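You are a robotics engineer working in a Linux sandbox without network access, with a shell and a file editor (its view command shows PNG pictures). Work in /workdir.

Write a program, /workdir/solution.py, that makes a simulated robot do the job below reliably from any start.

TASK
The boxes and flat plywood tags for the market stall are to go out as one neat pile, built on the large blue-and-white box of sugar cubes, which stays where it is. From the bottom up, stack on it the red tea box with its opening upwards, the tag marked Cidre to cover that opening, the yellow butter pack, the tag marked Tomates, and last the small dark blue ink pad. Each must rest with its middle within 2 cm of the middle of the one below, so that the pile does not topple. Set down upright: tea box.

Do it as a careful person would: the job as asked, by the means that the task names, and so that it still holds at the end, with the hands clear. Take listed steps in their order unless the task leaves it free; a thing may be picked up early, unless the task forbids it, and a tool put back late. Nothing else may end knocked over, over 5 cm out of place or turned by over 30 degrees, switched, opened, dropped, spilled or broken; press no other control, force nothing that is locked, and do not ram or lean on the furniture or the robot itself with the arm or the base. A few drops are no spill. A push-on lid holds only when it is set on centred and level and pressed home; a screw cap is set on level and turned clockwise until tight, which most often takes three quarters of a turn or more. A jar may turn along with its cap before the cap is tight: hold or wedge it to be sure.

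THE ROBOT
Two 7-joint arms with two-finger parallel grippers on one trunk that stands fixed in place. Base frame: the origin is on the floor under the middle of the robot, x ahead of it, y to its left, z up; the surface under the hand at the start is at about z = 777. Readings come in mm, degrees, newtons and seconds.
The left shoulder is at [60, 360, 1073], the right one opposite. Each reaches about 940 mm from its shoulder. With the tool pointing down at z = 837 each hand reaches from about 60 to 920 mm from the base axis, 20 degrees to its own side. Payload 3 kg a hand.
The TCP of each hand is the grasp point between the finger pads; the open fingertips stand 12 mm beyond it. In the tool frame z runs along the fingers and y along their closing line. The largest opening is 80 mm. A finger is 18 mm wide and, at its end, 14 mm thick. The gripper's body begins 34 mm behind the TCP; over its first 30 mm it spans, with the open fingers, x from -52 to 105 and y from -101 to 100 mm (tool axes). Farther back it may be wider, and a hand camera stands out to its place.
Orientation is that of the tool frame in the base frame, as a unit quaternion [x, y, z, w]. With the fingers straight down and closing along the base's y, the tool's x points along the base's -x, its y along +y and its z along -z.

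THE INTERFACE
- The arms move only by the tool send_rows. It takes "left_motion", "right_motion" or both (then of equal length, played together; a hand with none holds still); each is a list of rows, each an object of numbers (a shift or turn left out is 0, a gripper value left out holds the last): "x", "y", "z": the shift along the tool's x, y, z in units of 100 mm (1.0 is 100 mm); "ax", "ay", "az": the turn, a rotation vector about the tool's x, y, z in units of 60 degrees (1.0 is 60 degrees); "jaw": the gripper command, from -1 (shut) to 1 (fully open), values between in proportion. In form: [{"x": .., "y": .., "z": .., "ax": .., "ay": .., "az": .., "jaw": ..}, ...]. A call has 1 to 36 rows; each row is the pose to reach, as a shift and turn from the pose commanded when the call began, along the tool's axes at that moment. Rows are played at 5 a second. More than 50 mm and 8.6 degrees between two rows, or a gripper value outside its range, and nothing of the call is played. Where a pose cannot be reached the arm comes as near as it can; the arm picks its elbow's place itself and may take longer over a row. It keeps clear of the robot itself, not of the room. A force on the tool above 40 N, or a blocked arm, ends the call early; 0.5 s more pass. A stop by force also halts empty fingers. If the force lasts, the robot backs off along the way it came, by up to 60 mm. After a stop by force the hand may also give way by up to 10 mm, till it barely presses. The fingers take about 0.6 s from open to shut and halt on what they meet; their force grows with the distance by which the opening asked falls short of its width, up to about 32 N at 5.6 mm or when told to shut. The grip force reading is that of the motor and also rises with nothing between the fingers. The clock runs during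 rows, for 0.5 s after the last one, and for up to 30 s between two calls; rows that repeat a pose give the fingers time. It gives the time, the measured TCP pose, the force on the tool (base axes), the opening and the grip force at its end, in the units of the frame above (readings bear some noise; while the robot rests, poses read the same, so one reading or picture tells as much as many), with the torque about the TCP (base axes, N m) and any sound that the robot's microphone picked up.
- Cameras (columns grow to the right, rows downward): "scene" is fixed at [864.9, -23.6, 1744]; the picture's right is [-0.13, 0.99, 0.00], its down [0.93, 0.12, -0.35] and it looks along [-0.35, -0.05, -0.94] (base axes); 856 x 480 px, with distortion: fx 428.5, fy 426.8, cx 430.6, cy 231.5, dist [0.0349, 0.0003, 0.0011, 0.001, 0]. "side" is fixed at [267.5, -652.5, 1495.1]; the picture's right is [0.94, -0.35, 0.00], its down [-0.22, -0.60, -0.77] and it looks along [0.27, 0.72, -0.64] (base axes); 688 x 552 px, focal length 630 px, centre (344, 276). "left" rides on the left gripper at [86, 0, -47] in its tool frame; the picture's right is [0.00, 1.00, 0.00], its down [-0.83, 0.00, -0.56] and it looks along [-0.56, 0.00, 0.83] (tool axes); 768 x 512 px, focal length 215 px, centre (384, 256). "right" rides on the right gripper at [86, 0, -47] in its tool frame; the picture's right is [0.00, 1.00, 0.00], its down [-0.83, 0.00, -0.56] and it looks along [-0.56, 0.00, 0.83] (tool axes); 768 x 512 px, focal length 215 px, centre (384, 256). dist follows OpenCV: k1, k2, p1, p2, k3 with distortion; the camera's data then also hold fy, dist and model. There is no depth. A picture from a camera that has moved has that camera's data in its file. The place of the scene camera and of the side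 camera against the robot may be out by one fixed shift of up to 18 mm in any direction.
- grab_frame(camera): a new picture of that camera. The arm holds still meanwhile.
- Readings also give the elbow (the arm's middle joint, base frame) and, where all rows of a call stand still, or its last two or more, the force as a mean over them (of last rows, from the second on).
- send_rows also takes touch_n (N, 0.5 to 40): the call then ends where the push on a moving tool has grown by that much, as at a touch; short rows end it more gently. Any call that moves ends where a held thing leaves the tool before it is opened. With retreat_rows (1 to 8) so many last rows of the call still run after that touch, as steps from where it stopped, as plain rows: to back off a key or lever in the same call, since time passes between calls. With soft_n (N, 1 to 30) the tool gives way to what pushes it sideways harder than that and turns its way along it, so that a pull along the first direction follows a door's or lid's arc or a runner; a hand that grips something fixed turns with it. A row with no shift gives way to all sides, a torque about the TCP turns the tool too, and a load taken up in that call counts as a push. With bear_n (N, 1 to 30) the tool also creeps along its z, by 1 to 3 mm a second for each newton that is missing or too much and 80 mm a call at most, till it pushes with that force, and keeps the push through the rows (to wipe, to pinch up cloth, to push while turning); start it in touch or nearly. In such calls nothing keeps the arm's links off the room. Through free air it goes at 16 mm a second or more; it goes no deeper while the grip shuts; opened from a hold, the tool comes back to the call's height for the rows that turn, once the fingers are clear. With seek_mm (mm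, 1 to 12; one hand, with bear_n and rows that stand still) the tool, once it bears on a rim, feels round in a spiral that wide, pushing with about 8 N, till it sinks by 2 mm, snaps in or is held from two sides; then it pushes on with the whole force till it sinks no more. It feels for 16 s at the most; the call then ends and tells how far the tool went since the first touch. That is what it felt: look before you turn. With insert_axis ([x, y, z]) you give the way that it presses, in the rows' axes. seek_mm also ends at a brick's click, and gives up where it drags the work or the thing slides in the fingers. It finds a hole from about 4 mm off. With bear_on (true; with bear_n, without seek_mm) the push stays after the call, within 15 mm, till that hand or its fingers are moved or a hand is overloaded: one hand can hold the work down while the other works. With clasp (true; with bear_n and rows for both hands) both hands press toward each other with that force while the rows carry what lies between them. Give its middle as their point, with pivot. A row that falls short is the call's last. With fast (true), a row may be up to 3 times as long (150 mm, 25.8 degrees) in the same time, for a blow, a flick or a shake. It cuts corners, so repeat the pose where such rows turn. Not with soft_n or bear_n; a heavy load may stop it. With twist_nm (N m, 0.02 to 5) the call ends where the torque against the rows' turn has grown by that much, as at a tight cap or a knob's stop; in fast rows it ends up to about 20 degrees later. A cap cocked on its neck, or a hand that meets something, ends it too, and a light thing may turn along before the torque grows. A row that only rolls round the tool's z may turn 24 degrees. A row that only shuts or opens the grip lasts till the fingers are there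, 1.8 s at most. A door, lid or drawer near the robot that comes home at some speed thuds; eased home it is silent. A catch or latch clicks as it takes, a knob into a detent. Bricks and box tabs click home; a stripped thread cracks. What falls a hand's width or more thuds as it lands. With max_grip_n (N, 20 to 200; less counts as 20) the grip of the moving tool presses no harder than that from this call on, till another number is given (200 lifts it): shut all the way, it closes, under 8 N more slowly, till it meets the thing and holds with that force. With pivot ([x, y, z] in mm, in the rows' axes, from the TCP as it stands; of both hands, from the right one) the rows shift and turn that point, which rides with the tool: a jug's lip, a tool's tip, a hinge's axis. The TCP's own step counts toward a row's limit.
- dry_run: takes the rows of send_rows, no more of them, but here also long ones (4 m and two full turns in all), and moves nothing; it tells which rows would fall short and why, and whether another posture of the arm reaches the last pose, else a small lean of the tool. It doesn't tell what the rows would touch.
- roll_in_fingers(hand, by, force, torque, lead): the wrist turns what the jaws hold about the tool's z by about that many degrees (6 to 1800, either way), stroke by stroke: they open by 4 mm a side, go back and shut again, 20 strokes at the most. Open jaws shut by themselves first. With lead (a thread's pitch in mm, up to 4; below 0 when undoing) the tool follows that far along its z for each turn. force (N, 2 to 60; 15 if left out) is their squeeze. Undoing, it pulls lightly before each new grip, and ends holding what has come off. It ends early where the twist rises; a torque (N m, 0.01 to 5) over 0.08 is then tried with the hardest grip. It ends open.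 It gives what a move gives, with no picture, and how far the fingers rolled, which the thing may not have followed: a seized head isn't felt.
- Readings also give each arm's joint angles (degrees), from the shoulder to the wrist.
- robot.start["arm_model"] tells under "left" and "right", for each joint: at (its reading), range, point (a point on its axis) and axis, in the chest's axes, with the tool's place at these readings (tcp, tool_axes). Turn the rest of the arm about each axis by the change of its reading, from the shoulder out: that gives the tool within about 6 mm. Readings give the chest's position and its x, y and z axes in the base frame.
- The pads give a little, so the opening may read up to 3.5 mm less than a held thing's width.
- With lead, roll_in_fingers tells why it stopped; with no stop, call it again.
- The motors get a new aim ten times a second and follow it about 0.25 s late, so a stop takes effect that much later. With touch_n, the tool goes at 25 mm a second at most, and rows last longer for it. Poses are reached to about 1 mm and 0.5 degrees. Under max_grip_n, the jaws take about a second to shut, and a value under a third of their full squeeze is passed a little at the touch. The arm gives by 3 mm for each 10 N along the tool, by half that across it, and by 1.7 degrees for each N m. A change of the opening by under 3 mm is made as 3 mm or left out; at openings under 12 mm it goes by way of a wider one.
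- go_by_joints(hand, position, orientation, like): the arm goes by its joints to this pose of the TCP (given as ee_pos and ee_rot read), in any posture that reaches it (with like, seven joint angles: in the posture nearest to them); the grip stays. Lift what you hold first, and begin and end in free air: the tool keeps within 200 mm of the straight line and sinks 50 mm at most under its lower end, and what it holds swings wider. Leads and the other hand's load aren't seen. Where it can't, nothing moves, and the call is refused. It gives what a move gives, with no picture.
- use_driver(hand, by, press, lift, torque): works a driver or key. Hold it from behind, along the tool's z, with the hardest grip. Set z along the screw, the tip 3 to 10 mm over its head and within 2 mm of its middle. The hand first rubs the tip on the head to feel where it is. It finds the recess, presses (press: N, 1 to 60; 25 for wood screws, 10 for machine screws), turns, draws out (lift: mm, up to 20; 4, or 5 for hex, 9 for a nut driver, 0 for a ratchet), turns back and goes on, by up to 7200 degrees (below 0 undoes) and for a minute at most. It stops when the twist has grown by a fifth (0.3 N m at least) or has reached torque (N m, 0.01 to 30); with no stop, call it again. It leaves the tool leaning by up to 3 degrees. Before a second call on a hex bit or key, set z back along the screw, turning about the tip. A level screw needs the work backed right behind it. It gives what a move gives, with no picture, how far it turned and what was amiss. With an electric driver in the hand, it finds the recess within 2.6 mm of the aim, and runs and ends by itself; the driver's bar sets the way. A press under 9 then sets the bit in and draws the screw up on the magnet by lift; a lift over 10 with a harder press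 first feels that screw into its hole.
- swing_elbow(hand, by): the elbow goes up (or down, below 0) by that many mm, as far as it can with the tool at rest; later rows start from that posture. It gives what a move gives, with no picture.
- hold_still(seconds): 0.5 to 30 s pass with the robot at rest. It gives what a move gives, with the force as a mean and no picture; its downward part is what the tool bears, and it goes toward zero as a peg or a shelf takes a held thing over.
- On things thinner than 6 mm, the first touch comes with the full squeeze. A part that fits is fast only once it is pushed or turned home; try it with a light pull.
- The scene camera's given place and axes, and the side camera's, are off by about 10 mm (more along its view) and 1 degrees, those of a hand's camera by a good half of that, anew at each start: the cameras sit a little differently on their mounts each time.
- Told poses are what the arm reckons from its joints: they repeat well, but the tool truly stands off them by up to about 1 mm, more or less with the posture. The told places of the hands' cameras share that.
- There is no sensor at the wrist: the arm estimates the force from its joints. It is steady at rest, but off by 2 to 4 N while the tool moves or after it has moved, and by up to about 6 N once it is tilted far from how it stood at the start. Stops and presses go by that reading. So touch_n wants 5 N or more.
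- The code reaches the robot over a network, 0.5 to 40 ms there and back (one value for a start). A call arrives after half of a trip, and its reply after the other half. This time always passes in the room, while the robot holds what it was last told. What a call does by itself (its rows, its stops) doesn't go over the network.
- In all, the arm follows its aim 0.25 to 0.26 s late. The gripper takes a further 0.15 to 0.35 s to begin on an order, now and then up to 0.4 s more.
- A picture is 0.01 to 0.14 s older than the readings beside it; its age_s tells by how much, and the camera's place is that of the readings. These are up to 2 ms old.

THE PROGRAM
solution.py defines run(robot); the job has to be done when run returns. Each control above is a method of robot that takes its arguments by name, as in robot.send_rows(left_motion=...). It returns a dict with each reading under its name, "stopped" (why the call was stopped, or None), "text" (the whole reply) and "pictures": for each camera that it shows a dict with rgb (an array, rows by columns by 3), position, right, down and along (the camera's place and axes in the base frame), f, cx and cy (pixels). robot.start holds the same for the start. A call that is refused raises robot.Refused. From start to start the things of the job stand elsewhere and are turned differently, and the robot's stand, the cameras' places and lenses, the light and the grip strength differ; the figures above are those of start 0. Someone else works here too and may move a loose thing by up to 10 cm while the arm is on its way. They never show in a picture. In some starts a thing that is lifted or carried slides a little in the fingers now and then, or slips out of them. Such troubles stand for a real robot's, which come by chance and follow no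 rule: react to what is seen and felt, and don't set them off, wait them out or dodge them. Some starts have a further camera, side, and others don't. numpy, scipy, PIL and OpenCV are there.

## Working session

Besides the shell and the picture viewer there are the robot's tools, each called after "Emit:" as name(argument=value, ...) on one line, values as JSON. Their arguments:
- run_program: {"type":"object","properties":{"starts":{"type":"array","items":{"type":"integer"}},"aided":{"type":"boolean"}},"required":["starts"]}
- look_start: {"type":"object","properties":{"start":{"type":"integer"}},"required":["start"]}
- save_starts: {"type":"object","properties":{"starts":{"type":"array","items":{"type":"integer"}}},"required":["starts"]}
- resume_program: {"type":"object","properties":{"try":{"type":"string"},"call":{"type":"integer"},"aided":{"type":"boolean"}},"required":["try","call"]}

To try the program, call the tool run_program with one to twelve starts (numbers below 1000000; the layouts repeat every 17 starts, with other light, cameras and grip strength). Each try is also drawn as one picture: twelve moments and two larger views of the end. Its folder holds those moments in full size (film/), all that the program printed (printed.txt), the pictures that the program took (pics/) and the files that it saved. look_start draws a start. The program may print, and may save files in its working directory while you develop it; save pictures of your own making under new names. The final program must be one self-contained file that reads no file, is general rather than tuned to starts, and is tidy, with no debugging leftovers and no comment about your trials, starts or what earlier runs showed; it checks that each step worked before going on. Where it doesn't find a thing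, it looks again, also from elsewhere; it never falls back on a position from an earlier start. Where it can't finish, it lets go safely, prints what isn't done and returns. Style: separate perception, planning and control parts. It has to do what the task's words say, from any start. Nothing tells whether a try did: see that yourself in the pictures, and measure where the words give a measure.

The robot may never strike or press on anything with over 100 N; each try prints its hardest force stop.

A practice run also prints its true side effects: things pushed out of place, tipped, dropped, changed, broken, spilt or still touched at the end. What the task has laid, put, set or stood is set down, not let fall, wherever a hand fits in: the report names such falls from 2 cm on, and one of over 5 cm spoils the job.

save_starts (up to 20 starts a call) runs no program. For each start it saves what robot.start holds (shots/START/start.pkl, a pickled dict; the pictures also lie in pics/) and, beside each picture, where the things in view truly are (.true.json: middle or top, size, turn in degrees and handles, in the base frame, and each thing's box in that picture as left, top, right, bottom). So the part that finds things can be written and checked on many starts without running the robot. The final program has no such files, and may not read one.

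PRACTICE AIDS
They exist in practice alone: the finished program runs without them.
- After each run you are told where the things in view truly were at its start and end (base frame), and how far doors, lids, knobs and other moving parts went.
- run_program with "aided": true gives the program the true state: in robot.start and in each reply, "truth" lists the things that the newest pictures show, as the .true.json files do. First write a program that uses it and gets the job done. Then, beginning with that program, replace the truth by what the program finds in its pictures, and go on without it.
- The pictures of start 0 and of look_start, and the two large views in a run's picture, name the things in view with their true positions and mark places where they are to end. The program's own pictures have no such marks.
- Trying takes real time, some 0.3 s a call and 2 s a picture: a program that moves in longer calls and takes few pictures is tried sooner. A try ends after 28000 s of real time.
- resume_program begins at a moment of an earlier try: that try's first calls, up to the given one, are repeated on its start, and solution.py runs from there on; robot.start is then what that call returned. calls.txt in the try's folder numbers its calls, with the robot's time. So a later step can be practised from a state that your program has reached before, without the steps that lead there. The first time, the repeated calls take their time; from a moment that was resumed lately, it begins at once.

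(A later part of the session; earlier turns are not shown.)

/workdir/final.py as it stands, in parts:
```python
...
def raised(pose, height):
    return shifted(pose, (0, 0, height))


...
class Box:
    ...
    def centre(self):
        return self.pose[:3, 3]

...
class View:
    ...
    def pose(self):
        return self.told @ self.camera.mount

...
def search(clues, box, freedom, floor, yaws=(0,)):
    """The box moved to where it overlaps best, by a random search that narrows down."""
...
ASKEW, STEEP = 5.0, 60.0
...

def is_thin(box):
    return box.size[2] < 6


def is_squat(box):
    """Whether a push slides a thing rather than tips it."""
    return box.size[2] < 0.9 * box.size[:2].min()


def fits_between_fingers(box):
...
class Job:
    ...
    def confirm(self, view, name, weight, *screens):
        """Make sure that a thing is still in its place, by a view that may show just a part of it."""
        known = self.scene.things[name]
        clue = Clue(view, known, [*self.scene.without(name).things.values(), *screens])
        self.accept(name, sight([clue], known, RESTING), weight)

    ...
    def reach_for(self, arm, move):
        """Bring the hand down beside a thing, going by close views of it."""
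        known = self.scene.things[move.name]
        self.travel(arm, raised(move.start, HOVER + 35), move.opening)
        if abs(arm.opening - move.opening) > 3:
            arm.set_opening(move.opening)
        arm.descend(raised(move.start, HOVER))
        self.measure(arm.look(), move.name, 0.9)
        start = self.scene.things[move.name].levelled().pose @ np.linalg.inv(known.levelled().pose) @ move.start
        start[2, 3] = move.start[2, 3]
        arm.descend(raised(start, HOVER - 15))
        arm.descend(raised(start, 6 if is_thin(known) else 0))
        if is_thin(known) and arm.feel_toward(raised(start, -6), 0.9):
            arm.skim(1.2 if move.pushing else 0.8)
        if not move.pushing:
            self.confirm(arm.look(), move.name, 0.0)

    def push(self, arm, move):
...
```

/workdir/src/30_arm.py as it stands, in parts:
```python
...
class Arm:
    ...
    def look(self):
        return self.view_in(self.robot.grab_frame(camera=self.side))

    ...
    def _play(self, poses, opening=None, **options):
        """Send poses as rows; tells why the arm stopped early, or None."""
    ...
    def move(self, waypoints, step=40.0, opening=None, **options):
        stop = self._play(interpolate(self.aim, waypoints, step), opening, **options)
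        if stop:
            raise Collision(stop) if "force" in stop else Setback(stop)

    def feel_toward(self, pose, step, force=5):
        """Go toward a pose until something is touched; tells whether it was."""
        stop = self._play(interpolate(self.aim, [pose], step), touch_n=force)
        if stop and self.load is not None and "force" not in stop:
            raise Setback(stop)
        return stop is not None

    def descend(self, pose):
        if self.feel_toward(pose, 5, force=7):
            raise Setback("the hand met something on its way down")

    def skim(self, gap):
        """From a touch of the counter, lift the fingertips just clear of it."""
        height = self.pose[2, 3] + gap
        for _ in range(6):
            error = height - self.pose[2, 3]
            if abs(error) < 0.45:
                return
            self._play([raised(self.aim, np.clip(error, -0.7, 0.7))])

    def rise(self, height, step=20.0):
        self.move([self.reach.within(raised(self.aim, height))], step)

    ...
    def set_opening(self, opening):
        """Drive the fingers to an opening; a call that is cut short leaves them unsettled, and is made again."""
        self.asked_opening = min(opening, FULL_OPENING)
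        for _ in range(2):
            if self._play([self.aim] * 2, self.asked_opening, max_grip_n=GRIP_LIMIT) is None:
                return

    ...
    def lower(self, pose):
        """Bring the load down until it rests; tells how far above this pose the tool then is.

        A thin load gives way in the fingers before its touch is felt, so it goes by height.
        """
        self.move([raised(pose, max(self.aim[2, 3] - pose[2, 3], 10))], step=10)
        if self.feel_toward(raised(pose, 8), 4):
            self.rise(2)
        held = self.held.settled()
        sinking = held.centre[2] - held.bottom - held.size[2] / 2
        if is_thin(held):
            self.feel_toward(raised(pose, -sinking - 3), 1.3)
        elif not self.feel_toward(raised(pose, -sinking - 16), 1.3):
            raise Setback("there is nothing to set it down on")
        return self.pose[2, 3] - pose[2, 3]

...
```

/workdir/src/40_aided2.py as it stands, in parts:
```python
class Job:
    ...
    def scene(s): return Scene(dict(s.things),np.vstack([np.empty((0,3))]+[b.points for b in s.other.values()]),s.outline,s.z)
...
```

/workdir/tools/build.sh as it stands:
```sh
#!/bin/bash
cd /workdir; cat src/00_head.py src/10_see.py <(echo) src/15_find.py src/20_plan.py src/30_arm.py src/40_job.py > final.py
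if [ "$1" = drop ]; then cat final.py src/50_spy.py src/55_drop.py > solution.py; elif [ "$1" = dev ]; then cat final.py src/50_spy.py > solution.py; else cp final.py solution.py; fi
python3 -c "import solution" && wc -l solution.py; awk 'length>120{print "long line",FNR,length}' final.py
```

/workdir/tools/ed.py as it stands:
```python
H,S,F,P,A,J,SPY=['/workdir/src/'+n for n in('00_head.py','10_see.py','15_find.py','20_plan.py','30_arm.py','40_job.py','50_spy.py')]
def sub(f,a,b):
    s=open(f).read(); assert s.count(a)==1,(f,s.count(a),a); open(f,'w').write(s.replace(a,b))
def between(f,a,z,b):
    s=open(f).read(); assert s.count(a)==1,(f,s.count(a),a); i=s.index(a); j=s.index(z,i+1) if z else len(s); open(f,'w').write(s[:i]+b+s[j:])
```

```bash
cd /workdir && tools/build.sh && python3 - <<'EOF'
import glob,re,numpy as np
res={'Cidre':[],'Tomates':[]}
for f in sorted(glob.glob('runs/0*/printed.txt')):
    if int(f[5:8]) not in (12,13,14,15,22,26): continue
    L=open(f).read().split('\n'); plan=None; zg=None; z=None
    for i,l in enumerate(L):
        m=re.search(r'n=(\d+) \[.*?, .*?, (.*?)\].* g=(\S+)',l)
        if m:
            z=float(m[2])
            if m[1]=='2' and zg is None and float(m[3])>5: zg=z
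        if l.startswith('PLAN'): plan=l; zg=None
        if 'LOWER' in l and 'tag' in plan and 'STACK' in plan:
            n=plan.split()[3]; early=float(l.split()[-1])
            res[n].append(round(zg+(132 if n=='Cidre' else 175)-(z-early),1))
for n,v in res.items(): print(n,len(v),np.percentile(v,[0,5,25,50,75,95,100]).round(1), sorted(v)[-8:])
EOF
grep -n "def plan_setting_down" -B14 -A16 src/20_plan.py
```

```text
2105 solution.py
Cidre 47 [-2.5 -1.3  0.   0.8  1.6  2.3  2.5] [2.0, 2.0, 2.0, 2.1, 2.2, 2.3, 2.4, 2.5]
Tomates 46 [-1.5 -1.   0.5  1.2  2.   4.1  6.3] [2.7, 2.9, 3.5, 4.1, 4.1, 4.1, 4.9, 6.3]
556-    first, goals = scene.things[names[0]], stacking_goals(scene, names[0], reaches)
557-    if first.tilt <= ASKEW:
558-        yield from plan_clearing(scene, pile, reaches)
559-        yield from plan_steps(scene, names[0], goals, reaches, 16)
560-        if names[0] != TEA and not (first.is_upright or first.is_on_end):
561-            yield from plan_transfers(scene, names[0], goals, reaches, 16)
562-
563-
564-def placing(pose, load, goal):
565-    """The tool pose, turned like this one, at which a load (tool frame) stands where the goal does."""
566-    held = load.at(pose @ load.pose)
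567-    return shifted(pose, (*goal.centre[:2] - held.centre[:2], goal.bottom - held.bottom))
568-
569-
570:def plan_setting_down(scene, reach, pose, load, goal):
571-    """The tool pose for setting a load down; where there is room, the hand leans to make up for its droop."""
572-    yaw, lean = tool_angles(pose)
573-    ahead, _, upward = localise(level_pose((0, 0, 0), yaw), load.at(pose @ load.pose).settled().pose[:3, 2])
574-    droop = np.degrees(np.arctan2(ahead, upward))
575-    if abs(droop) > ASKEW and not is_thin(load):
576-        place = placing(tool_pose(pose[:3, 3], yaw, np.clip(lean + droop, -48, 48)), load, goal)
577-        obstacles = scene.obstacles()
578-        room = clearance(place, FULL_OPENING, obstacles[obstacles[:, 2] > goal.bottom + 2])
579-        if (reach.work_cost(place) < 2 and room > LEAST_CLEARANCE and arm_is_clear(scene, reach, [place], obstacles)
580-                and can_set_down(goal, [(goal.pose, 0.0)], place).all()):
581-            return place
582-    return placing(pose, load, goal)
583-
584-
585-def headroom(load):
586-    """How far a carried thing is kept above others; a tall one may slide down in the fingers."""
```

```bash
cd /workdir && cat > solution.py <<'EOF'
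def run(robot):
    z=robot.start['left_ee_pos'][2]
    r=robot.send_rows(left_motion=[{'y':0.045,'z':(z-935.0)/100}])
    print(r['left_ee_pos'],r['left_wrist_force'])
    robot.send_rows(left_motion=[{'jaw':1}]*2,max_grip_n=20)
    robot.send_rows(left_motion=[{'z':-0.3},{'z':-0.6}])
EOF
```

```text
(no output)
```

Emit:
resume_program(try="031_start146", call=165)

```text
start 146: the program ran to its end; ended at 205 s after 3 calls; force stops 1, the hardest at 40 N; side effects: none; picture: runs/033_start146/film.png
truly, at the start (base frame, mm): tea box middle [737.0, 637.0, 825.0], turned -3.0 degrees; sugar box middle [488.0, 439.0, 813.0], turned 132.0 degrees; plywood crate tag middle [341.0, 196.0, 787.0], turned -3.0 degrees; butter pack middle [690.0, 284.0, 806.0], turned -3.0 degrees; plywood crate tag middle [534.0, 643.0, 787.0], turned -3.0 degrees; ink pad middle [595.0, 210.0, 793.0], turned -3.0 degrees; clothes peg middle [385.0, 799.0, 791.0], turned 27.0 degrees; clothes peg jaw middle [388.0, 790.0, 791.0], turned to -0.0 degrees (shut 0.0, open 17.0); clothes peg jaw middle [427.0, 743.0, 791.0], turned to -0.0 degrees (shut 0.0, open 17.0); clothes peg middle [431.0, 751.0, 791.0], turned -23.0 degrees; clothes peg jaw middle [449.0, 826.0, 791.0], turned to -0.0 degrees (shut 0.0, open 17.0); clothes peg middle [449.0, 835.0, 791.0], turned 7.0 degrees; clothes peg middle [479.0, 729.0, 791.0], turned 72.0 degrees; clothes peg jaw middle [487.0, 725.0, 791.0], turned to -0.0 degrees (shut 0.0, open 17.0); sink light switch middle [873.0, 118.0, 1127.0], turned to -0.0 degrees (shut 0.0, open 50.0)
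truly, at the end (base frame, mm): tea box middle [489.0, 437.0, 879.0], turned -49.0 degrees; sugar box middle [488.0, 439.0, 813.0], turned 132.0 degrees; plywood crate tag middle [493.0, 441.0, 919.0], turned -48.0 degrees; butter pack middle [690.0, 284.0, 806.0], turned -3.0 degrees; plywood crate tag middle [408.0, 644.0, 787.0], turned -4.0 degrees; ink pad middle [595.0, 210.0, 793.0], turned -3.0 degrees; date stamp middle [753.0, 551.0, 822.0], turned -3.0 degrees; clothes peg jaw middle [487.0, 725.0, 791.0], turned to -0.0 degrees (shut 0.0, open 17.0); clothes peg middle [479.0, 729.0, 791.0], turned 72.0 degrees; clothes peg jaw middle [427.0, 743.0, 791.0], turned to -0.0 degrees (shut 0.0, open 17.0); clothes peg middle [431.0, 751.0, 791.0], turned -23.0 degrees; clothes peg jaw middle [388.0, 790.0, 791.0], turned to -0.0 degrees (shut 0.0, open 17.0); clothes peg middle [385.0, 799.0, 791.0], turned 27.0 degrees; clothes peg jaw middle [449.0, 826.0, 791.0], turned to -0.0 degrees (shut 0.0, open 17.0)
truly, parts that move: clothes peg jaw turns from 0 (shut) to 17 (open) degrees: -0 at the start, -0 to -0 on the way, -0 at the end; clothes peg jaw turns from 0 (shut) to 17 (open) degrees: -0 at the start, -0 to -0 on the way, -0 at the end; clothes peg jaw turns from 0 (shut) to 17 (open) degrees: -0 at the start, -0 to -0 on the way, -0 at the end; clothes peg jaw turns from 0 (shut) to 17 (open) degrees: -0 at the start, -0 to -0 on the way, -0 at the end; sink light switch turns from 0 (shut) to 50 (open) degrees: -0 at the start, -0 to -0 on the way, -0 at the end; brown door handle turns from 0 (shut) to 35 (open) degrees: -0 at the start, -0 to -0 on the way, -0 at the end
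[497.5, 435.9, 934.2] [0.1, -0.6, 0.4]
```

```bash
cd /workdir && cat > tools/probe.py <<'EOF'
def run(robot):
    s=robot.start
    print({k:s[k] for k in s if k=='stopped' or k.startswith('left') and ('force' in k or 'ee_' in k or 'width' in k or 'torque' in k)})
EOF
cp tools/probe.py solution.py; for r in 031_start146 031_start151 031_start154; do awk 'NR<=112 && $4=="send_rows"{printf "%s:%.1f ", $1,$2-p} $4!="send_rows" && $4!="dry_run" && $4!="grab_frame"{printf "%s:%s ",$1,$4} {p=$2} END{print ""}' runs/$r/calls.txt; done
```

```text
1:3.1 3:3.3 6:3.1 9:2.3 12:2.3 15:2.4 17:1.9 19:3.9 22:3.1 25:2.3 28:2.3 31:2.3 33:30.5 35:2.7 38:2.3 41:2.3 44:2.3 47:2.3 50:2.2 53:2.3 56:2.3 59:2.3 62:2.3 65:2.2 68:2.4 71:2.4 74:2.4 77:2.5 80:2.5 83:2.3 86:2.3 89:2.3 92:2.3 95:2.3 98:2.3 101:2.3 104:2.4 107:2.3 110:1.6 111:2.1 
1:3.1 3:1.6 6:2.4 9:2.4 12:2.3 15:2.6 17:2.1 19:3.2 22:2.4 25:2.4 28:2.3 31:2.4 33:18.5 35:2.7 38:2.3 41:2.4 44:2.3 47:2.3 50:2.5 53:2.3 56:2.3 59:2.5 62:2.4 65:2.3 68:2.3 71:2.3 74:2.3 77:2.3 80:2.6 83:2.4 86:2.4 89:2.4 92:2.4 95:1.5 96:2.2 98:1.4 99:2.7 101:1.8 102:1.2 104:3.4 106:0.8 107:2.2 108:2.5 109:1.3 110:1.3 
1:3.3 3:1.6 6:2.3 9:2.4 12:2.3 15:2.4 17:1.9 19:3.2 22:2.3 25:2.3 28:2.3 31:2.3 33:32.4 35:2.8 38:2.3 41:2.3 44:2.5 47:2.4 50:3.0 53:2.3 56:2.4 59:2.3 62:2.4 65:3.3 68:2.3 71:2.3 74:2.3 77:2.4 80:2.9 83:2.3 86:2.3 89:2.4 92:2.5 95:2.2 98:2.3 101:2.4 104:2.3 107:2.4 109:14.1 111:4.0 112:2.1 
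```

Emit:
resume_program(try="031_start146", call=137)

```text
start 146: the program ran to its end; ended at 167 s after 0 calls; force stops 0; side effects: shelf tea box is still touched; picture: runs/034_start146/film.png
truly, at the start (base frame, mm): tea box middle [737.0, 637.0, 825.0], turned -3.0 degrees; sugar box middle [488.0, 439.0, 813.0], turned 132.0 degrees; plywood crate tag middle [341.0, 196.0, 787.0], turned -3.0 degrees; butter pack middle [690.0, 284.0, 806.0], turned -3.0 degrees; plywood crate tag middle [534.0, 643.0, 787.0], turned -3.0 degrees; ink pad middle [595.0, 210.0, 793.0], turned -3.0 degrees; clothes peg middle [385.0, 799.0, 791.0], turned 27.0 degrees; clothes peg jaw middle [388.0, 790.0, 791.0], turned to -0.0 degrees (shut 0.0, open 17.0); clothes peg jaw middle [427.0, 743.0, 791.0], turned to -0.0 degrees (shut 0.0, open 17.0); clothes peg middle [431.0, 751.0, 791.0], turned -23.0 degrees; clothes peg jaw middle [449.0, 826.0, 791.0], turned to -0.0 degrees (shut 0.0, open 17.0); clothes peg middle [449.0, 835.0, 791.0], turned 7.0 degrees; clothes peg middle [479.0, 729.0, 791.0], turned 72.0 degrees; clothes peg jaw middle [487.0, 725.0, 791.0], turned to -0.0 degrees (shut 0.0, open 17.0); sink light switch middle [873.0, 118.0, 1127.0], turned to -0.0 degrees (shut 0.0, open 50.0)
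truly, at the end (base frame, mm): tea box middle [737.0, 637.0, 825.0], turned -3.0 degrees; sugar box middle [488.0, 439.0, 813.0], turned 132.0 degrees; plywood crate tag middle [341.0, 196.0, 787.0], turned -3.0 degrees; butter pack middle [690.0, 284.0, 806.0], turned -3.0 degrees; plywood crate tag middle [408.0, 644.0, 787.0], turned -4.0 degrees; ink pad middle [595.0, 210.0, 793.0], turned -3.0 degrees; date stamp middle [753.0, 551.0, 822.0], turned -3.0 degrees; clothes peg jaw middle [487.0, 725.0, 791.0], turned to -0.0 degrees (shut 0.0, open 17.0); clothes peg middle [479.0, 729.0, 791.0], turned 72.0 degrees; clothes peg middle [431.0, 751.0, 791.0], turned -23.0 degrees; clothes peg jaw middle [427.0, 743.0, 791.0], turned to -0.0 degrees (shut 0.0, open 17.0); clothes peg jaw middle [449.0, 826.0, 791.0], turned to -0.0 degrees (shut 0.0, open 17.0); clothes peg middle [449.0, 835.0, 791.0], turned 7.0 degrees; clothes peg jaw middle [388.0, 790.0, 791.0], turned to -0.0 degrees (shut 0.0, open 17.0); clothes peg middle [385.0, 799.0, 791.0], turned 27.0 degrees
truly, parts that move: clothes peg jaw turns from 0 (shut) to 17 (open) degrees: -0 at the start, -0 to -0 on the way, -0 at the end; clothes peg jaw turns from 0 (shut) to 17 (open) degrees: -0 at the start, -0 to -0 on the way, -0 at the end; clothes peg jaw turns from 0 (shut) to 17 (open) degrees: -0 at the start, -0 to -0 on the way, -0 at the end; clothes peg jaw turns from 0 (shut) to 17 (open) degrees: -0 at the start, -0 to -0 on the way, -0 at the end; sink light switch turns from 0 (shut) to 50 (open) degrees: -0 at the start, -0 to -0 on the way, -0 at the end; brown door handle turns from 0 (shut) to 35 (open) degrees: -0 at the start, -0 to -0 on the way, -0 at the end
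{'stopped': None, 'left_ee_pos': [736.3, 638.0, 839.2], 'left_ee_rot': [0.022, 1.0, -0.002, 0.001], 'left_wrist_force': [-0.5, -0.3, 0.4], 'left_mean force': [-0.74, -0.41, 0.34], 'left_ft_torque': [-0.15, 0.13, 0.06], 'left_grip_width': 65.2, 'left_grip_force': 8.8}
```

Emit:
resume_program(try="031_start146", call=155)

```text
start 146: the program ran to its end; ended at 192 s after 0 calls; force stops 1, the hardest at 40 N; side effects: none; picture: runs/035_start146/film.png
truly, at the start (base frame, mm): tea box middle [737.0, 637.0, 825.0], turned -3.0 degrees; sugar box middle [488.0, 439.0, 813.0], turned 132.0 degrees; plywood crate tag middle [341.0, 196.0, 787.0], turned -3.0 degrees; butter pack middle [690.0, 284.0, 806.0], turned -3.0 degrees; plywood crate tag middle [534.0, 643.0, 787.0], turned -3.0 degrees; ink pad middle [595.0, 210.0, 793.0], turned -3.0 degrees; clothes peg middle [385.0, 799.0, 791.0], turned 27.0 degrees; clothes peg jaw middle [388.0, 790.0, 791.0], turned to -0.0 degrees (shut 0.0, open 17.0); clothes peg jaw middle [427.0, 743.0, 791.0], turned to -0.0 degrees (shut 0.0, open 17.0); clothes peg middle [431.0, 751.0, 791.0], turned -23.0 degrees; clothes peg jaw middle [449.0, 826.0, 791.0], turned to -0.0 degrees (shut 0.0, open 17.0); clothes peg middle [449.0, 835.0, 791.0], turned 7.0 degrees; clothes peg middle [479.0, 729.0, 791.0], turned 72.0 degrees; clothes peg jaw middle [487.0, 725.0, 791.0], turned to -0.0 degrees (shut 0.0, open 17.0); sink light switch middle [873.0, 118.0, 1127.0], turned to -0.0 degrees (shut 0.0, open 50.0)
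truly, at the end (base frame, mm): tea box middle [489.0, 437.0, 879.0], turned -49.0 degrees; sugar box middle [488.0, 439.0, 813.0], turned 132.0 degrees; plywood crate tag middle [341.0, 196.0, 787.0], turned -3.0 degrees; butter pack middle [690.0, 284.0, 806.0], turned -3.0 degrees; plywood crate tag middle [408.0, 644.0, 787.0], turned -4.0 degrees; ink pad middle [595.0, 210.0, 793.0], turned -3.0 degrees
truly, parts that move: clothes peg jaw turns from 0 (shut) to 17 (open) degrees: -0 at the start, -0 to -0 on the way, -0 at the end; clothes peg jaw turns from 0 (shut) to 17 (open) degrees: -0 at the start, -0 to -0 on the way, -0 at the end; clothes peg jaw turns from 0 (shut) to 17 (open) degrees: -0 at the start, -0 to -0 on the way, -0 at the end; clothes peg jaw turns from 0 (shut) to 17 (open) degrees: -0 at the start, -0 to -0 on the way, -0 at the end; sink light switch turns from 0 (shut) to 50 (open) degrees: -0 at the start, -0 to -0 on the way, -0 at the end
{'stopped': 'stopped in row 11 (left hand): the force on the tool passed its limit at 40 N (the readings are from after the stop); the commanded pose is now the measured one', 'left_ee_pos': [348.7, 196.1, 798.5], 'left_ee_rot': [0.029, 1.0, 0.0, -0.001], 'left_wrist_force': [0.2, -0.4, 0.3], 'left_ft_torque': [-0.15, 0.01, -0.09], 'left_grip_width': 80.0, 'left_grip_force': 0.1}
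```

Emit:
resume_program(try="031_start151", call=129)

```text
start 151: the program ran to its end; ended at 147 s after 0 calls; force stops 1, the hardest at 40 N; side effects: crate tag is still touched; picture: runs/036_start151/film.png
truly, at the start (base frame, mm): tea box middle [681.0, 687.0, 816.0], turned -3.0 degrees; sugar box middle [577.0, 536.0, 804.0], turned 94.0 degrees; plywood crate tag middle [418.0, 276.0, 778.0], turned -3.0 degrees; butter pack middle [514.0, 392.0, 797.0], turned -3.0 degrees; plywood crate tag middle [329.0, 531.0, 778.0], turned -3.0 degrees; ink pad middle [480.0, 106.0, 784.0], turned -3.0 degrees; sink light switch middle [863.0, 134.0, 1118.0], turned to -0.0 degrees (shut 0.0, open 50.0); brown door handle middle [874.0, -97.0, 1048.0], turned to -0.0 degrees (shut 0.0, open 35.0); ashtray middle [825.0, 176.0, 821.0], turned -3.0 degrees; clothes peg jaw middle [471.0, 747.0, 782.0], turned to -0.0 degrees (shut 0.0, open 17.0); clothes peg middle [463.0, 750.0, 782.0], turned 72.0 degrees; clothes peg jaw middle [411.0, 763.0, 782.0], turned to -0.0 degrees (shut 0.0, open 17.0); clothes peg middle [415.0, 771.0, 782.0], turned -23.0 degrees; clothes peg jaw middle [372.0, 810.0, 782.0], turned to -0.0 degrees (shut 0.0, open 17.0)
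truly, at the end (base frame, mm): tea box middle [576.0, 538.0, 870.0], turned 94.0 degrees; sugar box middle [577.0, 536.0, 804.0], turned 94.0 degrees; plywood crate tag middle [574.0, 537.0, 910.0], turned 94.0 degrees; butter pack middle [514.0, 392.0, 797.0], turned -3.0 degrees; plywood crate tag middle [329.0, 531.0, 778.0], turned -3.0 degrees; ink pad middle [480.0, 106.0, 784.0], turned -3.0 degrees; date stamp middle [739.0, 575.0, 813.0], turned -3.0 degrees; clothes peg jaw middle [471.0, 747.0, 782.0], turned to -0.0 degrees (shut 0.0, open 17.0); clothes peg middle [463.0, 750.0, 782.0], turned 72.0 degrees; clothes peg jaw middle [411.0, 763.0, 782.0], turned to -0.0 degrees (shut 0.0, open 17.0); clothes peg middle [415.0, 771.0, 782.0], turned -23.0 degrees; clothes peg jaw middle [372.0, 810.0, 782.0], turned to -0.0 degrees (shut 0.0, open 17.0); clothes peg jaw middle [432.0, 847.0, 782.0], turned to -0.0 degrees (shut 0.0, open 17.0); clothes peg middle [368.0, 818.0, 782.0], turned 27.0 degrees; clothes peg middle [432.0, 856.0, 782.0], turned 7.0 degrees
truly, parts that move: sink light switch turns from 0 (shut) to 50 (open) degrees: -0 at the start, -0 to -0 on the way, -0 at the end; brown door handle turns from 0 (shut) to 35 (open) degrees: -0 at the start, -0 to -0 on the way, -0 at the end; clothes peg jaw turns from 0 (shut) to 17 (open) degrees: -0 at the start, -0 to -0 on the way, -0 at the end; clothes peg jaw turns from 0 (shut) to 17 (open) degrees: -0 at the start, -0 to -0 on the way, -0 at the end; clothes peg jaw turns from 0 (shut) to 17 (open) degrees: -0 at the start, -0 to -0 on the way, -0 at the end; clothes peg jaw turns from 0 (shut) to 17 (open) degrees: -0 at the start, -0 to -0 on the way, -0 at the end; clothes peg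 jaw turns from 0 (shut) to 17 (open) degrees: -0 at the start, -0 to -0 on the way, -0 at the end
{'stopped': "stopped in row 9 (left hand): the force on the tool changed by as much as was asked; the commanded pose now lies on the row's line, as far along as the tool got", 'left_ee_pos': [574.1, 536.8, 920.4], 'left_ee_rot': [0.73, -0.684, 0.0, 0.001], 'left_wrist_force': [0.6, 0.2, 2.8], 'left_ft_torque': [0.15, 0.11, 0.05], 'left_grip_width': 69.1, 'left_grip_force': 21.6}
```

Emit:
resume_program(try="031_start154", call=157)

```text
start 154: the program ran to its end; ended at 211 s after 0 calls; force stops 1, the hardest at 40 N; side effects: crate tag is still touched; picture: runs/037_start154/film.png
truly, at the start (base frame, mm): tea box middle [769.0, 572.0, 810.0], turned -5.0 degrees; sugar box middle [334.0, 493.0, 798.0], turned -98.0 degrees; plywood crate tag middle [369.0, 183.0, 772.0], turned -5.0 degrees; butter pack middle [754.0, 365.0, 791.0], turned -5.0 degrees; plywood crate tag middle [574.0, 647.0, 772.0], turned -5.0 degrees; ink pad middle [390.0, 100.0, 778.0], turned -5.0 degrees; sink light switch middle [879.0, 59.0, 1112.0], turned to -0.0 degrees (shut 0.0, open 50.0); brown door handle middle [884.0, -172.0, 1043.0], turned to -0.0 degrees (shut 0.0, open 35.0); ashtray middle [842.0, 102.0, 815.0], turned -5.0 degrees; clothes peg jaw middle [447.0, 709.0, 776.0], turned to -0.0 degrees (shut 0.0, open 17.0); clothes peg middle [499.0, 694.0, 776.0], turned 70.0 degrees; clothes peg middle [452.0, 717.0, 776.0], turned -25.0 degrees; clothes peg jaw middle [507.0, 690.0, 776.0], turned to -0.0 degrees (shut 0.0, open 17.0); clothes peg jaw middle [410.0, 757.0, 776.0], turned to -0.0 degrees (shut 0.0, open 17.0); clothes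 peg middle [406.0, 766.0, 776.0], turned 25.0 degrees; clothes peg jaw middle [471.0, 792.0, 776.0], turned to -0.0 degrees (shut 0.0, open 17.0)
truly, at the end (base frame, mm): tea box middle [333.0, 493.0, 864.0], turned -98.0 degrees; sugar box middle [334.0, 493.0, 798.0], turned -98.0 degrees; plywood crate tag middle [333.0, 494.0, 904.0], turned 82.0 degrees; butter pack middle [754.0, 365.0, 791.0], turned -5.0 degrees; plywood crate tag middle [574.0, 647.0, 772.0], turned -5.0 degrees; ink pad middle [388.0, 79.0, 778.0], turned -5.0 degrees; clothes peg jaw middle [447.0, 709.0, 776.0], turned to -0.0 degrees (shut 0.0, open 17.0); clothes peg middle [452.0, 717.0, 776.0], turned -25.0 degrees; clothes peg middle [499.0, 694.0, 776.0], turned 70.0 degrees; clothes peg jaw middle [507.0, 690.0, 776.0], turned to -0.0 degrees (shut 0.0, open 17.0); clothes peg jaw middle [410.0, 757.0, 776.0], turned to -0.0 degrees (shut 0.0, open 17.0); clothes peg middle [406.0, 766.0, 776.0], turned 25.0 degrees; clothes peg jaw middle [471.0, 792.0, 776.0], turned to -0.0 degrees (shut 0.0, open 17.0); clothes peg middle [471.0, 801.0, 776.0], turned 5.0 degrees
truly, parts that move: sink light switch turns from 0 (shut) to 50 (open) degrees: -0 at the start, -0 to -0 on the way, -0 at the end; brown door handle turns from 0 (shut) to 35 (open) degrees: -0 at the start, -0 to -0 on the way, -0 at the end; clothes peg jaw turns from 0 (shut) to 17 (open) degrees: -0 at the start, -0 to -0 on the way, -0 at the end; clothes peg jaw turns from 0 (shut) to 17 (open) degrees: -0 at the start, -0 to -0 on the way, -0 at the end; clothes peg jaw turns from 0 (shut) to 17 (open) degrees: -0 at the start, -0 to -0 on the way, -0 at the end; clothes peg jaw turns from 0 (shut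) to 17 (open) degrees: -0 at the start, -0 to -0 on the way, -0 at the end; clothes peg jaw turns from 0 (shut) to 17 (open) degrees: -0 at the start, -0 to -0 on the way, -0 at the end
{'stopped': None, 'left_ee_pos': [334.2, 500.8, 914.7], 'left_ee_rot': [-0.658, 0.751, -0.035, -0.04], 'left_wrist_force': [-4.2, -1.6, 10.9], 'left_ft_torque': [-0.15, 0.14, 0.34], 'left_grip_width': 69.1, 'left_grip_force': 21.5}
```

Emit:
resume_program(try="031_start151", call=118)

```text
start 151: the program ran to its end; ended at 135 s after 0 calls; force stops 1, the hardest at 40 N; side effects: none; picture: runs/038_start151/film.png
truly, at the start (base frame, mm): tea box middle [681.0, 687.0, 816.0], turned -3.0 degrees; sugar box middle [577.0, 536.0, 804.0], turned 94.0 degrees; plywood crate tag middle [418.0, 276.0, 778.0], turned -3.0 degrees; butter pack middle [514.0, 392.0, 797.0], turned -3.0 degrees; plywood crate tag middle [329.0, 531.0, 778.0], turned -3.0 degrees; ink pad middle [480.0, 106.0, 784.0], turned -3.0 degrees; sink light switch middle [863.0, 134.0, 1118.0], turned to -0.0 degrees (shut 0.0, open 50.0); brown door handle middle [874.0, -97.0, 1048.0], turned to -0.0 degrees (shut 0.0, open 35.0); ashtray middle [825.0, 176.0, 821.0], turned -3.0 degrees; clothes peg jaw middle [471.0, 747.0, 782.0], turned to -0.0 degrees (shut 0.0, open 17.0); clothes peg middle [463.0, 750.0, 782.0], turned 72.0 degrees; clothes peg jaw middle [411.0, 763.0, 782.0], turned to -0.0 degrees (shut 0.0, open 17.0); clothes peg middle [415.0, 771.0, 782.0], turned -23.0 degrees; clothes peg jaw middle [372.0, 810.0, 782.0], turned to -0.0 degrees (shut 0.0, open 17.0)
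truly, at the end (base frame, mm): tea box middle [576.0, 538.0, 870.0], turned 94.0 degrees; sugar box middle [577.0, 536.0, 804.0], turned 94.0 degrees; plywood crate tag middle [418.0, 276.0, 778.0], turned -3.0 degrees; butter pack middle [514.0, 392.0, 797.0], turned -3.0 degrees; plywood crate tag middle [329.0, 531.0, 778.0], turned -3.0 degrees; ink pad middle [480.0, 106.0, 784.0], turned -3.0 degrees; ashtray middle [825.0, 176.0, 821.0], turned -3.0 degrees; date stamp middle [739.0, 575.0, 813.0], turned -3.0 degrees
truly, parts that move: sink light switch turns from 0 (shut) to 50 (open) degrees: -0 at the start, -0 to -0 on the way, -0 at the end; brown door handle turns from 0 (shut) to 35 (open) degrees: -0 at the start, -0 to -0 on the way, -0 at the end; clothes peg jaw turns from 0 (shut) to 17 (open) degrees: -0 at the start, -0 to -0 on the way, -0 at the end; clothes peg jaw turns from 0 (shut) to 17 (open) degrees: -0 at the start, -0 to -0 on the way, -0 at the end; clothes peg jaw turns from 0 (shut) to 17 (open) degrees: -0 at the start, -0 to -0 on the way, -0 at the end; clothes peg jaw turns from 0 (shut) to 17 (open) degrees: -0 at the start, -0 to -0 on the way, -0 at the end; clothes peg jaw turns from 0 (shut) to 17 (open) degrees: -0 at the start, -0 to -0 on the way, -0 at the end
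{'stopped': 'stopped in row 11 (left hand): the force on the tool passed its limit at 40 N (the readings are from after the stop); the commanded pose is now the measured one', 'left_ee_pos': [417.7, 275.8, 789.5], 'left_ee_rot': [0.024, 1.0, -0.001, -0.002], 'left_wrist_force': [0.1, 1.6, -1.5], 'left_ft_torque': [-0.05, -0.16, -0.18], 'left_grip_width': 80.0, 'left_grip_force': 0.2}
```

Emit:
resume_program(try="031_start154", call=147)

```text
start 154: the program ran to its end; ended at 199 s after 0 calls; force stops 1, the hardest at 40 N; side effects: none; picture: runs/039_start154/film.png
truly, at the start (base frame, mm): tea box middle [769.0, 572.0, 810.0], turned -5.0 degrees; sugar box middle [334.0, 493.0, 798.0], turned -98.0 degrees; plywood crate tag middle [369.0, 183.0, 772.0], turned -5.0 degrees; butter pack middle [754.0, 365.0, 791.0], turned -5.0 degrees; plywood crate tag middle [574.0, 647.0, 772.0], turned -5.0 degrees; ink pad middle [390.0, 100.0, 778.0], turned -5.0 degrees; sink light switch middle [879.0, 59.0, 1112.0], turned to -0.0 degrees (shut 0.0, open 50.0); brown door handle middle [884.0, -172.0, 1043.0], turned to -0.0 degrees (shut 0.0, open 35.0); ashtray middle [842.0, 102.0, 815.0], turned -5.0 degrees; clothes peg jaw middle [447.0, 709.0, 776.0], turned to -0.0 degrees (shut 0.0, open 17.0); clothes peg middle [499.0, 694.0, 776.0], turned 70.0 degrees; clothes peg middle [452.0, 717.0, 776.0], turned -25.0 degrees; clothes peg jaw middle [507.0, 690.0, 776.0], turned to -0.0 degrees (shut 0.0, open 17.0); clothes peg jaw middle [410.0, 757.0, 776.0], turned to -0.0 degrees (shut 0.0, open 17.0); clothes peg middle [406.0, 766.0, 776.0], turned 25.0 degrees; clothes peg jaw middle [471.0, 792.0, 776.0], turned to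 -0.0 degrees (shut 0.0, open 17.0)
truly, at the end (base frame, mm): tea box middle [333.0, 493.0, 864.0], turned -98.0 degrees; sugar box middle [334.0, 493.0, 798.0], turned -98.0 degrees; plywood crate tag middle [369.0, 183.0, 772.0], turned -5.0 degrees; butter pack middle [754.0, 365.0, 791.0], turned -5.0 degrees; plywood crate tag middle [574.0, 647.0, 772.0], turned -5.0 degrees; ink pad middle [388.0, 79.0, 778.0], turned -5.0 degrees
truly, parts that move: sink light switch turns from 0 (shut) to 50 (open) degrees: -0 at the start, -0 to -0 on the way, -0 at the end; brown door handle turns from 0 (shut) to 35 (open) degrees: -0 at the start, -0 to -0 on the way, -0 at the end; clothes peg jaw turns from 0 (shut) to 17 (open) degrees: -0 at the start, -0 to -0 on the way, -0 at the end; clothes peg jaw turns from 0 (shut) to 17 (open) degrees: -0 at the start, -0 to -0 on the way, -0 at the end; clothes peg jaw turns from 0 (shut) to 17 (open) degrees: -0 at the start, -0 to -0 on the way, -0 at the end; clothes peg jaw turns from 0 (shut) to 17 (open) degrees: -0 at the start, -0 to -0 on the way, -0 at the end; clothes peg jaw turns from 0 (shut) to 17 (open) degrees: -0 at the start, -0 to -0 on the way, -0 at the end
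{'stopped': 'stopped in row 10 (left hand): the force on the tool passed its limit at 40 N (the readings are from after the stop); the commanded pose is now the measured one', 'left_ee_pos': [375.9, 182.9, 784.3], 'left_ee_rot': [0.038, 0.998, 0.001, -0.052], 'left_wrist_force': [1.7, 0.2, -0.4], 'left_ft_torque': [-0.11, 0.19, 0.18], 'left_grip_width': 78.6, 'left_grip_force': 0.0}
```

```bash
cd /workdir && cat > solution.py <<'EOF'
def run(robot):
    z0=robot.start['left_ee_pos'][2]
    for step in (0.9,1.5,0.6,0.4):
        out=[]
        for k in range(10):
            n=min(int(12/step),36)
            r=robot.send_rows(left_motion=[{'z':step*(i+1)/100} for i in range(n)],touch_n=5)
            s=r['stopped'] or ''
            out.append(('F'+s.split(' at ')[1][:3] if 'limit' in s else 't' if s else '-')+'%.1f/%.0f'%(r['left_ee_pos'][2]-789,r['left_wrist_force'][2]))
            robot.send_rows(left_motion=[{'z':(r['left_ee_pos'][2]-z0+0.13*k)/100}])
        print(step,*out)
    print(r['left_joint angles'])
EOF
```

```text
(no output)
```

Emit:
resume_program(try="031_start151", call=117)

```text
start 151: the program ran to its end; ended at 270 s after 80 calls; force stops 6, the hardest at 64 N; side effects: none; picture: runs/040_start151/film.png
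truly, at the start (base frame, mm): tea box middle [681.0, 687.0, 816.0], turned -3.0 degrees; sugar box middle [577.0, 536.0, 804.0], turned 94.0 degrees; plywood crate tag middle [418.0, 276.0, 778.0], turned -3.0 degrees; butter pack middle [514.0, 392.0, 797.0], turned -3.0 degrees; plywood crate tag middle [329.0, 531.0, 778.0], turned -3.0 degrees; ink pad middle [480.0, 106.0, 784.0], turned -3.0 degrees; sink light switch middle [863.0, 134.0, 1118.0], turned to -0.0 degrees (shut 0.0, open 50.0); brown door handle middle [874.0, -97.0, 1048.0], turned to -0.0 degrees (shut 0.0, open 35.0); ashtray middle [825.0, 176.0, 821.0], turned -3.0 degrees; clothes peg jaw middle [471.0, 747.0, 782.0], turned to -0.0 degrees (shut 0.0, open 17.0); clothes peg middle [463.0, 750.0, 782.0], turned 72.0 degrees; clothes peg jaw middle [411.0, 763.0, 782.0], turned to -0.0 degrees (shut 0.0, open 17.0); clothes peg middle [415.0, 771.0, 782.0], turned -23.0 degrees; clothes peg jaw middle [372.0, 810.0, 782.0], turned to -0.0 degrees (shut 0.0, open 17.0)
truly, at the end (base frame, mm): tea box middle [576.0, 538.0, 870.0], turned 94.0 degrees; sugar box middle [577.0, 536.0, 804.0], turned 94.0 degrees; plywood crate tag middle [418.0, 276.0, 778.0], turned -3.0 degrees; butter pack middle [514.0, 392.0, 797.0], turned -3.0 degrees; plywood crate tag middle [329.0, 531.0, 778.0], turned -3.0 degrees; ink pad middle [480.0, 106.0, 784.0], turned -3.0 degrees; ashtray middle [825.0, 176.0, 821.0], turned -3.0 degrees; date stamp middle [739.0, 575.0, 813.0], turned -3.0 degrees
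truly, parts that move: sink light switch turns from 0 (shut) to 50 (open) degrees: -0 at the start, -0 to -0 on the way, -0 at the end; brown door handle turns from 0 (shut) to 35 (open) degrees: -0 at the start, -0 to -0 on the way, -0 at the end; clothes peg jaw turns from 0 (shut) to 17 (open) degrees: -0 at the start, -0 to -0 on the way, -0 at the end; clothes peg jaw turns from 0 (shut) to 17 (open) degrees: -0 at the start, -0 to -0 on the way, -0 at the end; clothes peg jaw turns from 0 (shut) to 17 (open) degrees: -0 at the start, -0 to -0 on the way, -0 at the end; clothes peg jaw turns from 0 (shut) to 17 (open) degrees: -0 at the start, -0 to -0 on the way, -0 at the end; clothes peg jaw turns from 0 (shut) to 17 (open) degrees: -0 at the start, -0 to -0 on the way, -0 at the end
0.9 t0.2/-1 F40 0.3/0 t0.3/-1 t0.1/0 t0.2/0 t0.2/2 t0.2/-0 t0.2/-2 t0.2/0 t0.4/0
1.5 t0.3/0 t0.2/2 F40 0.3/0 t0.3/0 t0.0/2 F40 0.2/-0 t0.4/0 F64 0.2/-1 t0.4/0 t0.3/-1
0.6 t0.2/0 t0.5/0 t0.0/-1 t0.2/3 t0.2/-1 t0.3/1 t0.2/0 F40 0.2/3 t0.3/1 t0.3/1
0.4 t0.4/2 t0.4/1 t0.3/-1 t0.0/-0 t0.2/0 t0.2/-0 t0.4/-1 t0.2/-0 t0.5/-1 F40 0.2/-1
[128.4, -23.4, -128.8, 154.8, -61.5, 20.6, 54.3]
```

```bash
cd /workdir && cat > solution.py <<'EOF'
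def run(robot):
    z0=robot.send_rows(left_motion=[{'z':-0.03,'jaw':0.1}]*3)['left_ee_pos'][2]
    for step in (0.9,1.5,0.9,1.5,0.9,1.5):
        out=[]
        for k in range(10):
            n=min(int(12/step),36)
            r=robot.send_rows(left_motion=[{'z':step*(i+1)/100} for i in range(n)],touch_n=5)
            s=r['stopped'] or ''
            out.append(('F'+s.split(' at ')[1][:3] if 'limit' in s else 't' if s else '-')+'%.1f/%.0f'%(r['left_ee_pos'][2]-789,r['left_wrist_force'][2]))
            robot.send_rows(left_motion=[{'z':(r['left_ee_pos'][2]-z0+0.13*k)/100}])
        print(step,*out)
EOF
```

```text
(no output)
```

Emit:
resume_program(try="031_start151", call=117)

```text
start 151: the program ran to its end; ended at 290 s after 121 calls; force stops 0; side effects: none; picture: runs/041_start151/film.png
truly, at the start (base frame, mm): tea box middle [681.0, 687.0, 816.0], turned -3.0 degrees; sugar box middle [577.0, 536.0, 804.0], turned 94.0 degrees; plywood crate tag middle [418.0, 276.0, 778.0], turned -3.0 degrees; butter pack middle [514.0, 392.0, 797.0], turned -3.0 degrees; plywood crate tag middle [329.0, 531.0, 778.0], turned -3.0 degrees; ink pad middle [480.0, 106.0, 784.0], turned -3.0 degrees; sink light switch middle [863.0, 134.0, 1118.0], turned to -0.0 degrees (shut 0.0, open 50.0); brown door handle middle [874.0, -97.0, 1048.0], turned to -0.0 degrees (shut 0.0, open 35.0); ashtray middle [825.0, 176.0, 821.0], turned -3.0 degrees; clothes peg jaw middle [471.0, 747.0, 782.0], turned to -0.0 degrees (shut 0.0, open 17.0); clothes peg middle [463.0, 750.0, 782.0], turned 72.0 degrees; clothes peg jaw middle [411.0, 763.0, 782.0], turned to -0.0 degrees (shut 0.0, open 17.0); clothes peg middle [415.0, 771.0, 782.0],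 turned -23.0 degrees; clothes peg jaw middle [372.0, 810.0, 782.0], turned to -0.0 degrees (shut 0.0, open 17.0)
truly, at the end (base frame, mm): tea box middle [576.0, 538.0, 870.0], turned 94.0 degrees; sugar box middle [577.0, 536.0, 804.0], turned 94.0 degrees; plywood crate tag middle [419.0, 272.0, 778.0], turned -3.0 degrees; butter pack middle [514.0, 392.0, 797.0], turned -3.0 degrees; plywood crate tag middle [329.0, 531.0, 778.0], turned -3.0 degrees; ink pad middle [480.0, 106.0, 784.0], turned -3.0 degrees; ashtray middle [825.0, 176.0, 821.0], turned -3.0 degrees; date stamp middle [739.0, 575.0, 813.0], turned -3.0 degrees
truly, parts that move: sink light switch turns from 0 (shut) to 50 (open) degrees: -0 at the start, -0 to -0 on the way, -0 at the end; brown door handle turns from 0 (shut) to 35 (open) degrees: -0 at the start, -0 to -0 on the way, -0 at the end; clothes peg jaw turns from 0 (shut) to 17 (open) degrees: -0 at the start, -0 to -0 on the way, -0 at the end; clothes peg jaw turns from 0 (shut) to 17 (open) degrees: -0 at the start, -0 to -0 on the way, -0 at the end; clothes peg jaw turns from 0 (shut) to 17 (open) degrees: -0 at the start, -0 to -0 on the way, -0 at the end
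0.9 t3.1/-2 t3.2/-0 t3.3/-2 t3.3/-0 t3.2/0 t3.1/1 t3.2/1 t3.1/-2 t3.3/-1 t3.1/-1
1.5 t3.0/-1 t3.1/1 t3.3/1 t3.3/1 t3.3/1 t3.3/1 t3.0/1 t3.3/-0 t3.2/3 t3.3/-1
0.9 t3.5/-3 t3.4/3 t3.3/-1 t3.2/-1 t3.4/0 t3.3/2 t3.1/10 t3.9/1 t3.2/1 t3.2/0
1.5 t3.4/-0 t3.2/0 t3.3/1 t3.1/2 t3.4/0 t3.4/0 t3.1/-1 t3.3/1 t3.2/-1 t3.2/-0
0.9 t3.1/-1 t3.1/-2 t3.4/-2 t3.2/1 t3.2/5 t3.4/-1 t3.1/0 t3.1/-1 t3.1/-1 t3.4/-1
1.5 t3.3/-1 t3.6/0 t3.2/0 t3.3/-1 t3.1/-2 t3.3/1 t3.2/1 t3.3/1 t3.1/0 t3.1/4
```

```bash
cd /workdir && python3 - <<'EOF'
exec(open('tools/ed.py').read())
sub(A,'''    def skim(self, gap):
        """From a touch of the counter, lift the fingertips just clear of it."""
        height = self.pose[2, 3] + gap
        for _ in range(6):
''','''    def feel_height(self, pose):
        """The tool's height at the touch of a surface, which is expected at about this pose."""
        self.descend(raised(pose, 6))
        self.feel_toward(raised(pose, -6), 0.9)
        return self.pose[2, 3]

    def creep_to(self, height):
        """Bring the tool to a height more closely than a single move does."""
        self._play([raised(self.aim, height + 0.3 - self.aim[2, 3])])
        for _ in range(5):
''')
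sub(A,'''        """Bring the load down until it rests; tells how far above this pose the tool then is.

        A thin load gives way in the fingers before its touch is felt, so it goes by height.
        """''','''        """Bring the load down to where it rests; tells how far above this pose its touch was felt.

        A thin load would give way in the fingers before that, so it goes by height alone.
        """''')
sub(A,'''            self.feel_toward(raised(pose, -sinking - 3), 1.3)
        elif not self''','''            self.feel_toward(raised(pose, 2 - sinking), 1.3)
            return 0.0
        if not self''')
sub(J,'''        arm.descend(raised(start, 6 if is_thin(known) else 0))
        if is_thin(known) and arm.feel_toward(raised(start, -6), 0.9):
            arm.skim(1.2 if move.pushing else 0.8)
        if not move.pushing:
            self.confirm(arm.look(), move.name, 0.0)
''','''        if is_thin(known):
            arm.creep_to(self.feel_ground(arm, move, start) + (1.2 if move.pushing else 0.7))
        else:
            arm.descend(start)
        if not move.pushing:
            self.confirm(arm.look(), move.name, 0.0)

    def feel_ground(self, arm, move, start):
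        """The tool's height at which the fingertips meet what a tag lies on.

        Where the tag lies flat they feel for its top, which gives a softer touch than the counter.
        """
        tag = self.scene.things[move.name]
        if move.pushing or not lies_flat(self.scene, tag):
            return arm.feel_height(start)
        arm.set_opening(tag.size[1] / 2)
        height = arm.feel_height(raised(start, tag.size[2]))
        arm.rise(2)
        arm.set_opening(move.opening)
        self.confirm(arm.look(), move.name, 0.0)
        return height - tag.size[2]
''')
sub(P,'''def is_thin(box):
    return box.size[2] < 6
''','''def is_thin(box):
    return box.size[2] < 6


def lies_flat(scene, tag):
    """Whether a tag is seen to lie flat on the counter, with no failed move there to cast doubt on that."""
    doubted = any(np.linalg.norm(place - tag.centre[:2]) < 35 for place in scene.mishaps)
    return tag.tilt <= ASKEW and tag.bottom < scene.floor + 4 and not doubted
''')
EOF
grep -n "skim\|^ASKEW\|ASKEW =" src/*.py; grep -n -A5 "^# How far a fit" src/15_find.py; grep -h "FIND.*tag" runs/01[45]*/printed.txt | grep -o "\[[ 0-9.]*\] [0-9.]*s$" | awk '{print $(NF-1)}' | sort | uniq -c; tools/build.sh dev
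```

```text
src/20_plan.py:15:ASKEW, STEEP = 5.0, 60.0
src/40_aided1.py:71:            arm.feel_toward(raised(a,-6),1.5); arm.skim(arm.pose[2,3])
src/40_aided1.py:96:            arm.feel_toward(raised(plan.pick,-6),1.5); print('   touch at',arm.pose[2,3]-plan.pick[2,3]); z=arm.pose[2,3]; arm.skim(z); print('   touch skim',arm.pose[2,3]-z)
src/40_aided2.py:64:            arm.feel_toward(raised(m.start,-6),1.5); z=arm.pose[2,3]; arm.skim(z+.4*m.pushing); print('   touch at',z-m.start[2,3],'skim',arm.pose[2,3]-z)
162:# How far a fit may shift (3), turn (3) and stretch (3) a box, along its own axes.
163-RESTING = np.array([15, 15, 0, 0, 0, 15, 0, 0, 0])
164-LOOSE = np.array([15, 15, 10, 15, 15, 15, 0, 0, 0])
165-UNMEASURED = np.array([15, 15, 0, 0, 0, 15, 0.03, 0.03, 0.03])
166-PINCHED = np.array([10, 0.3, 10, 1, 8, 0.5, 0, 0, 0])
167-
     62 3.]
2205 solution.py
```

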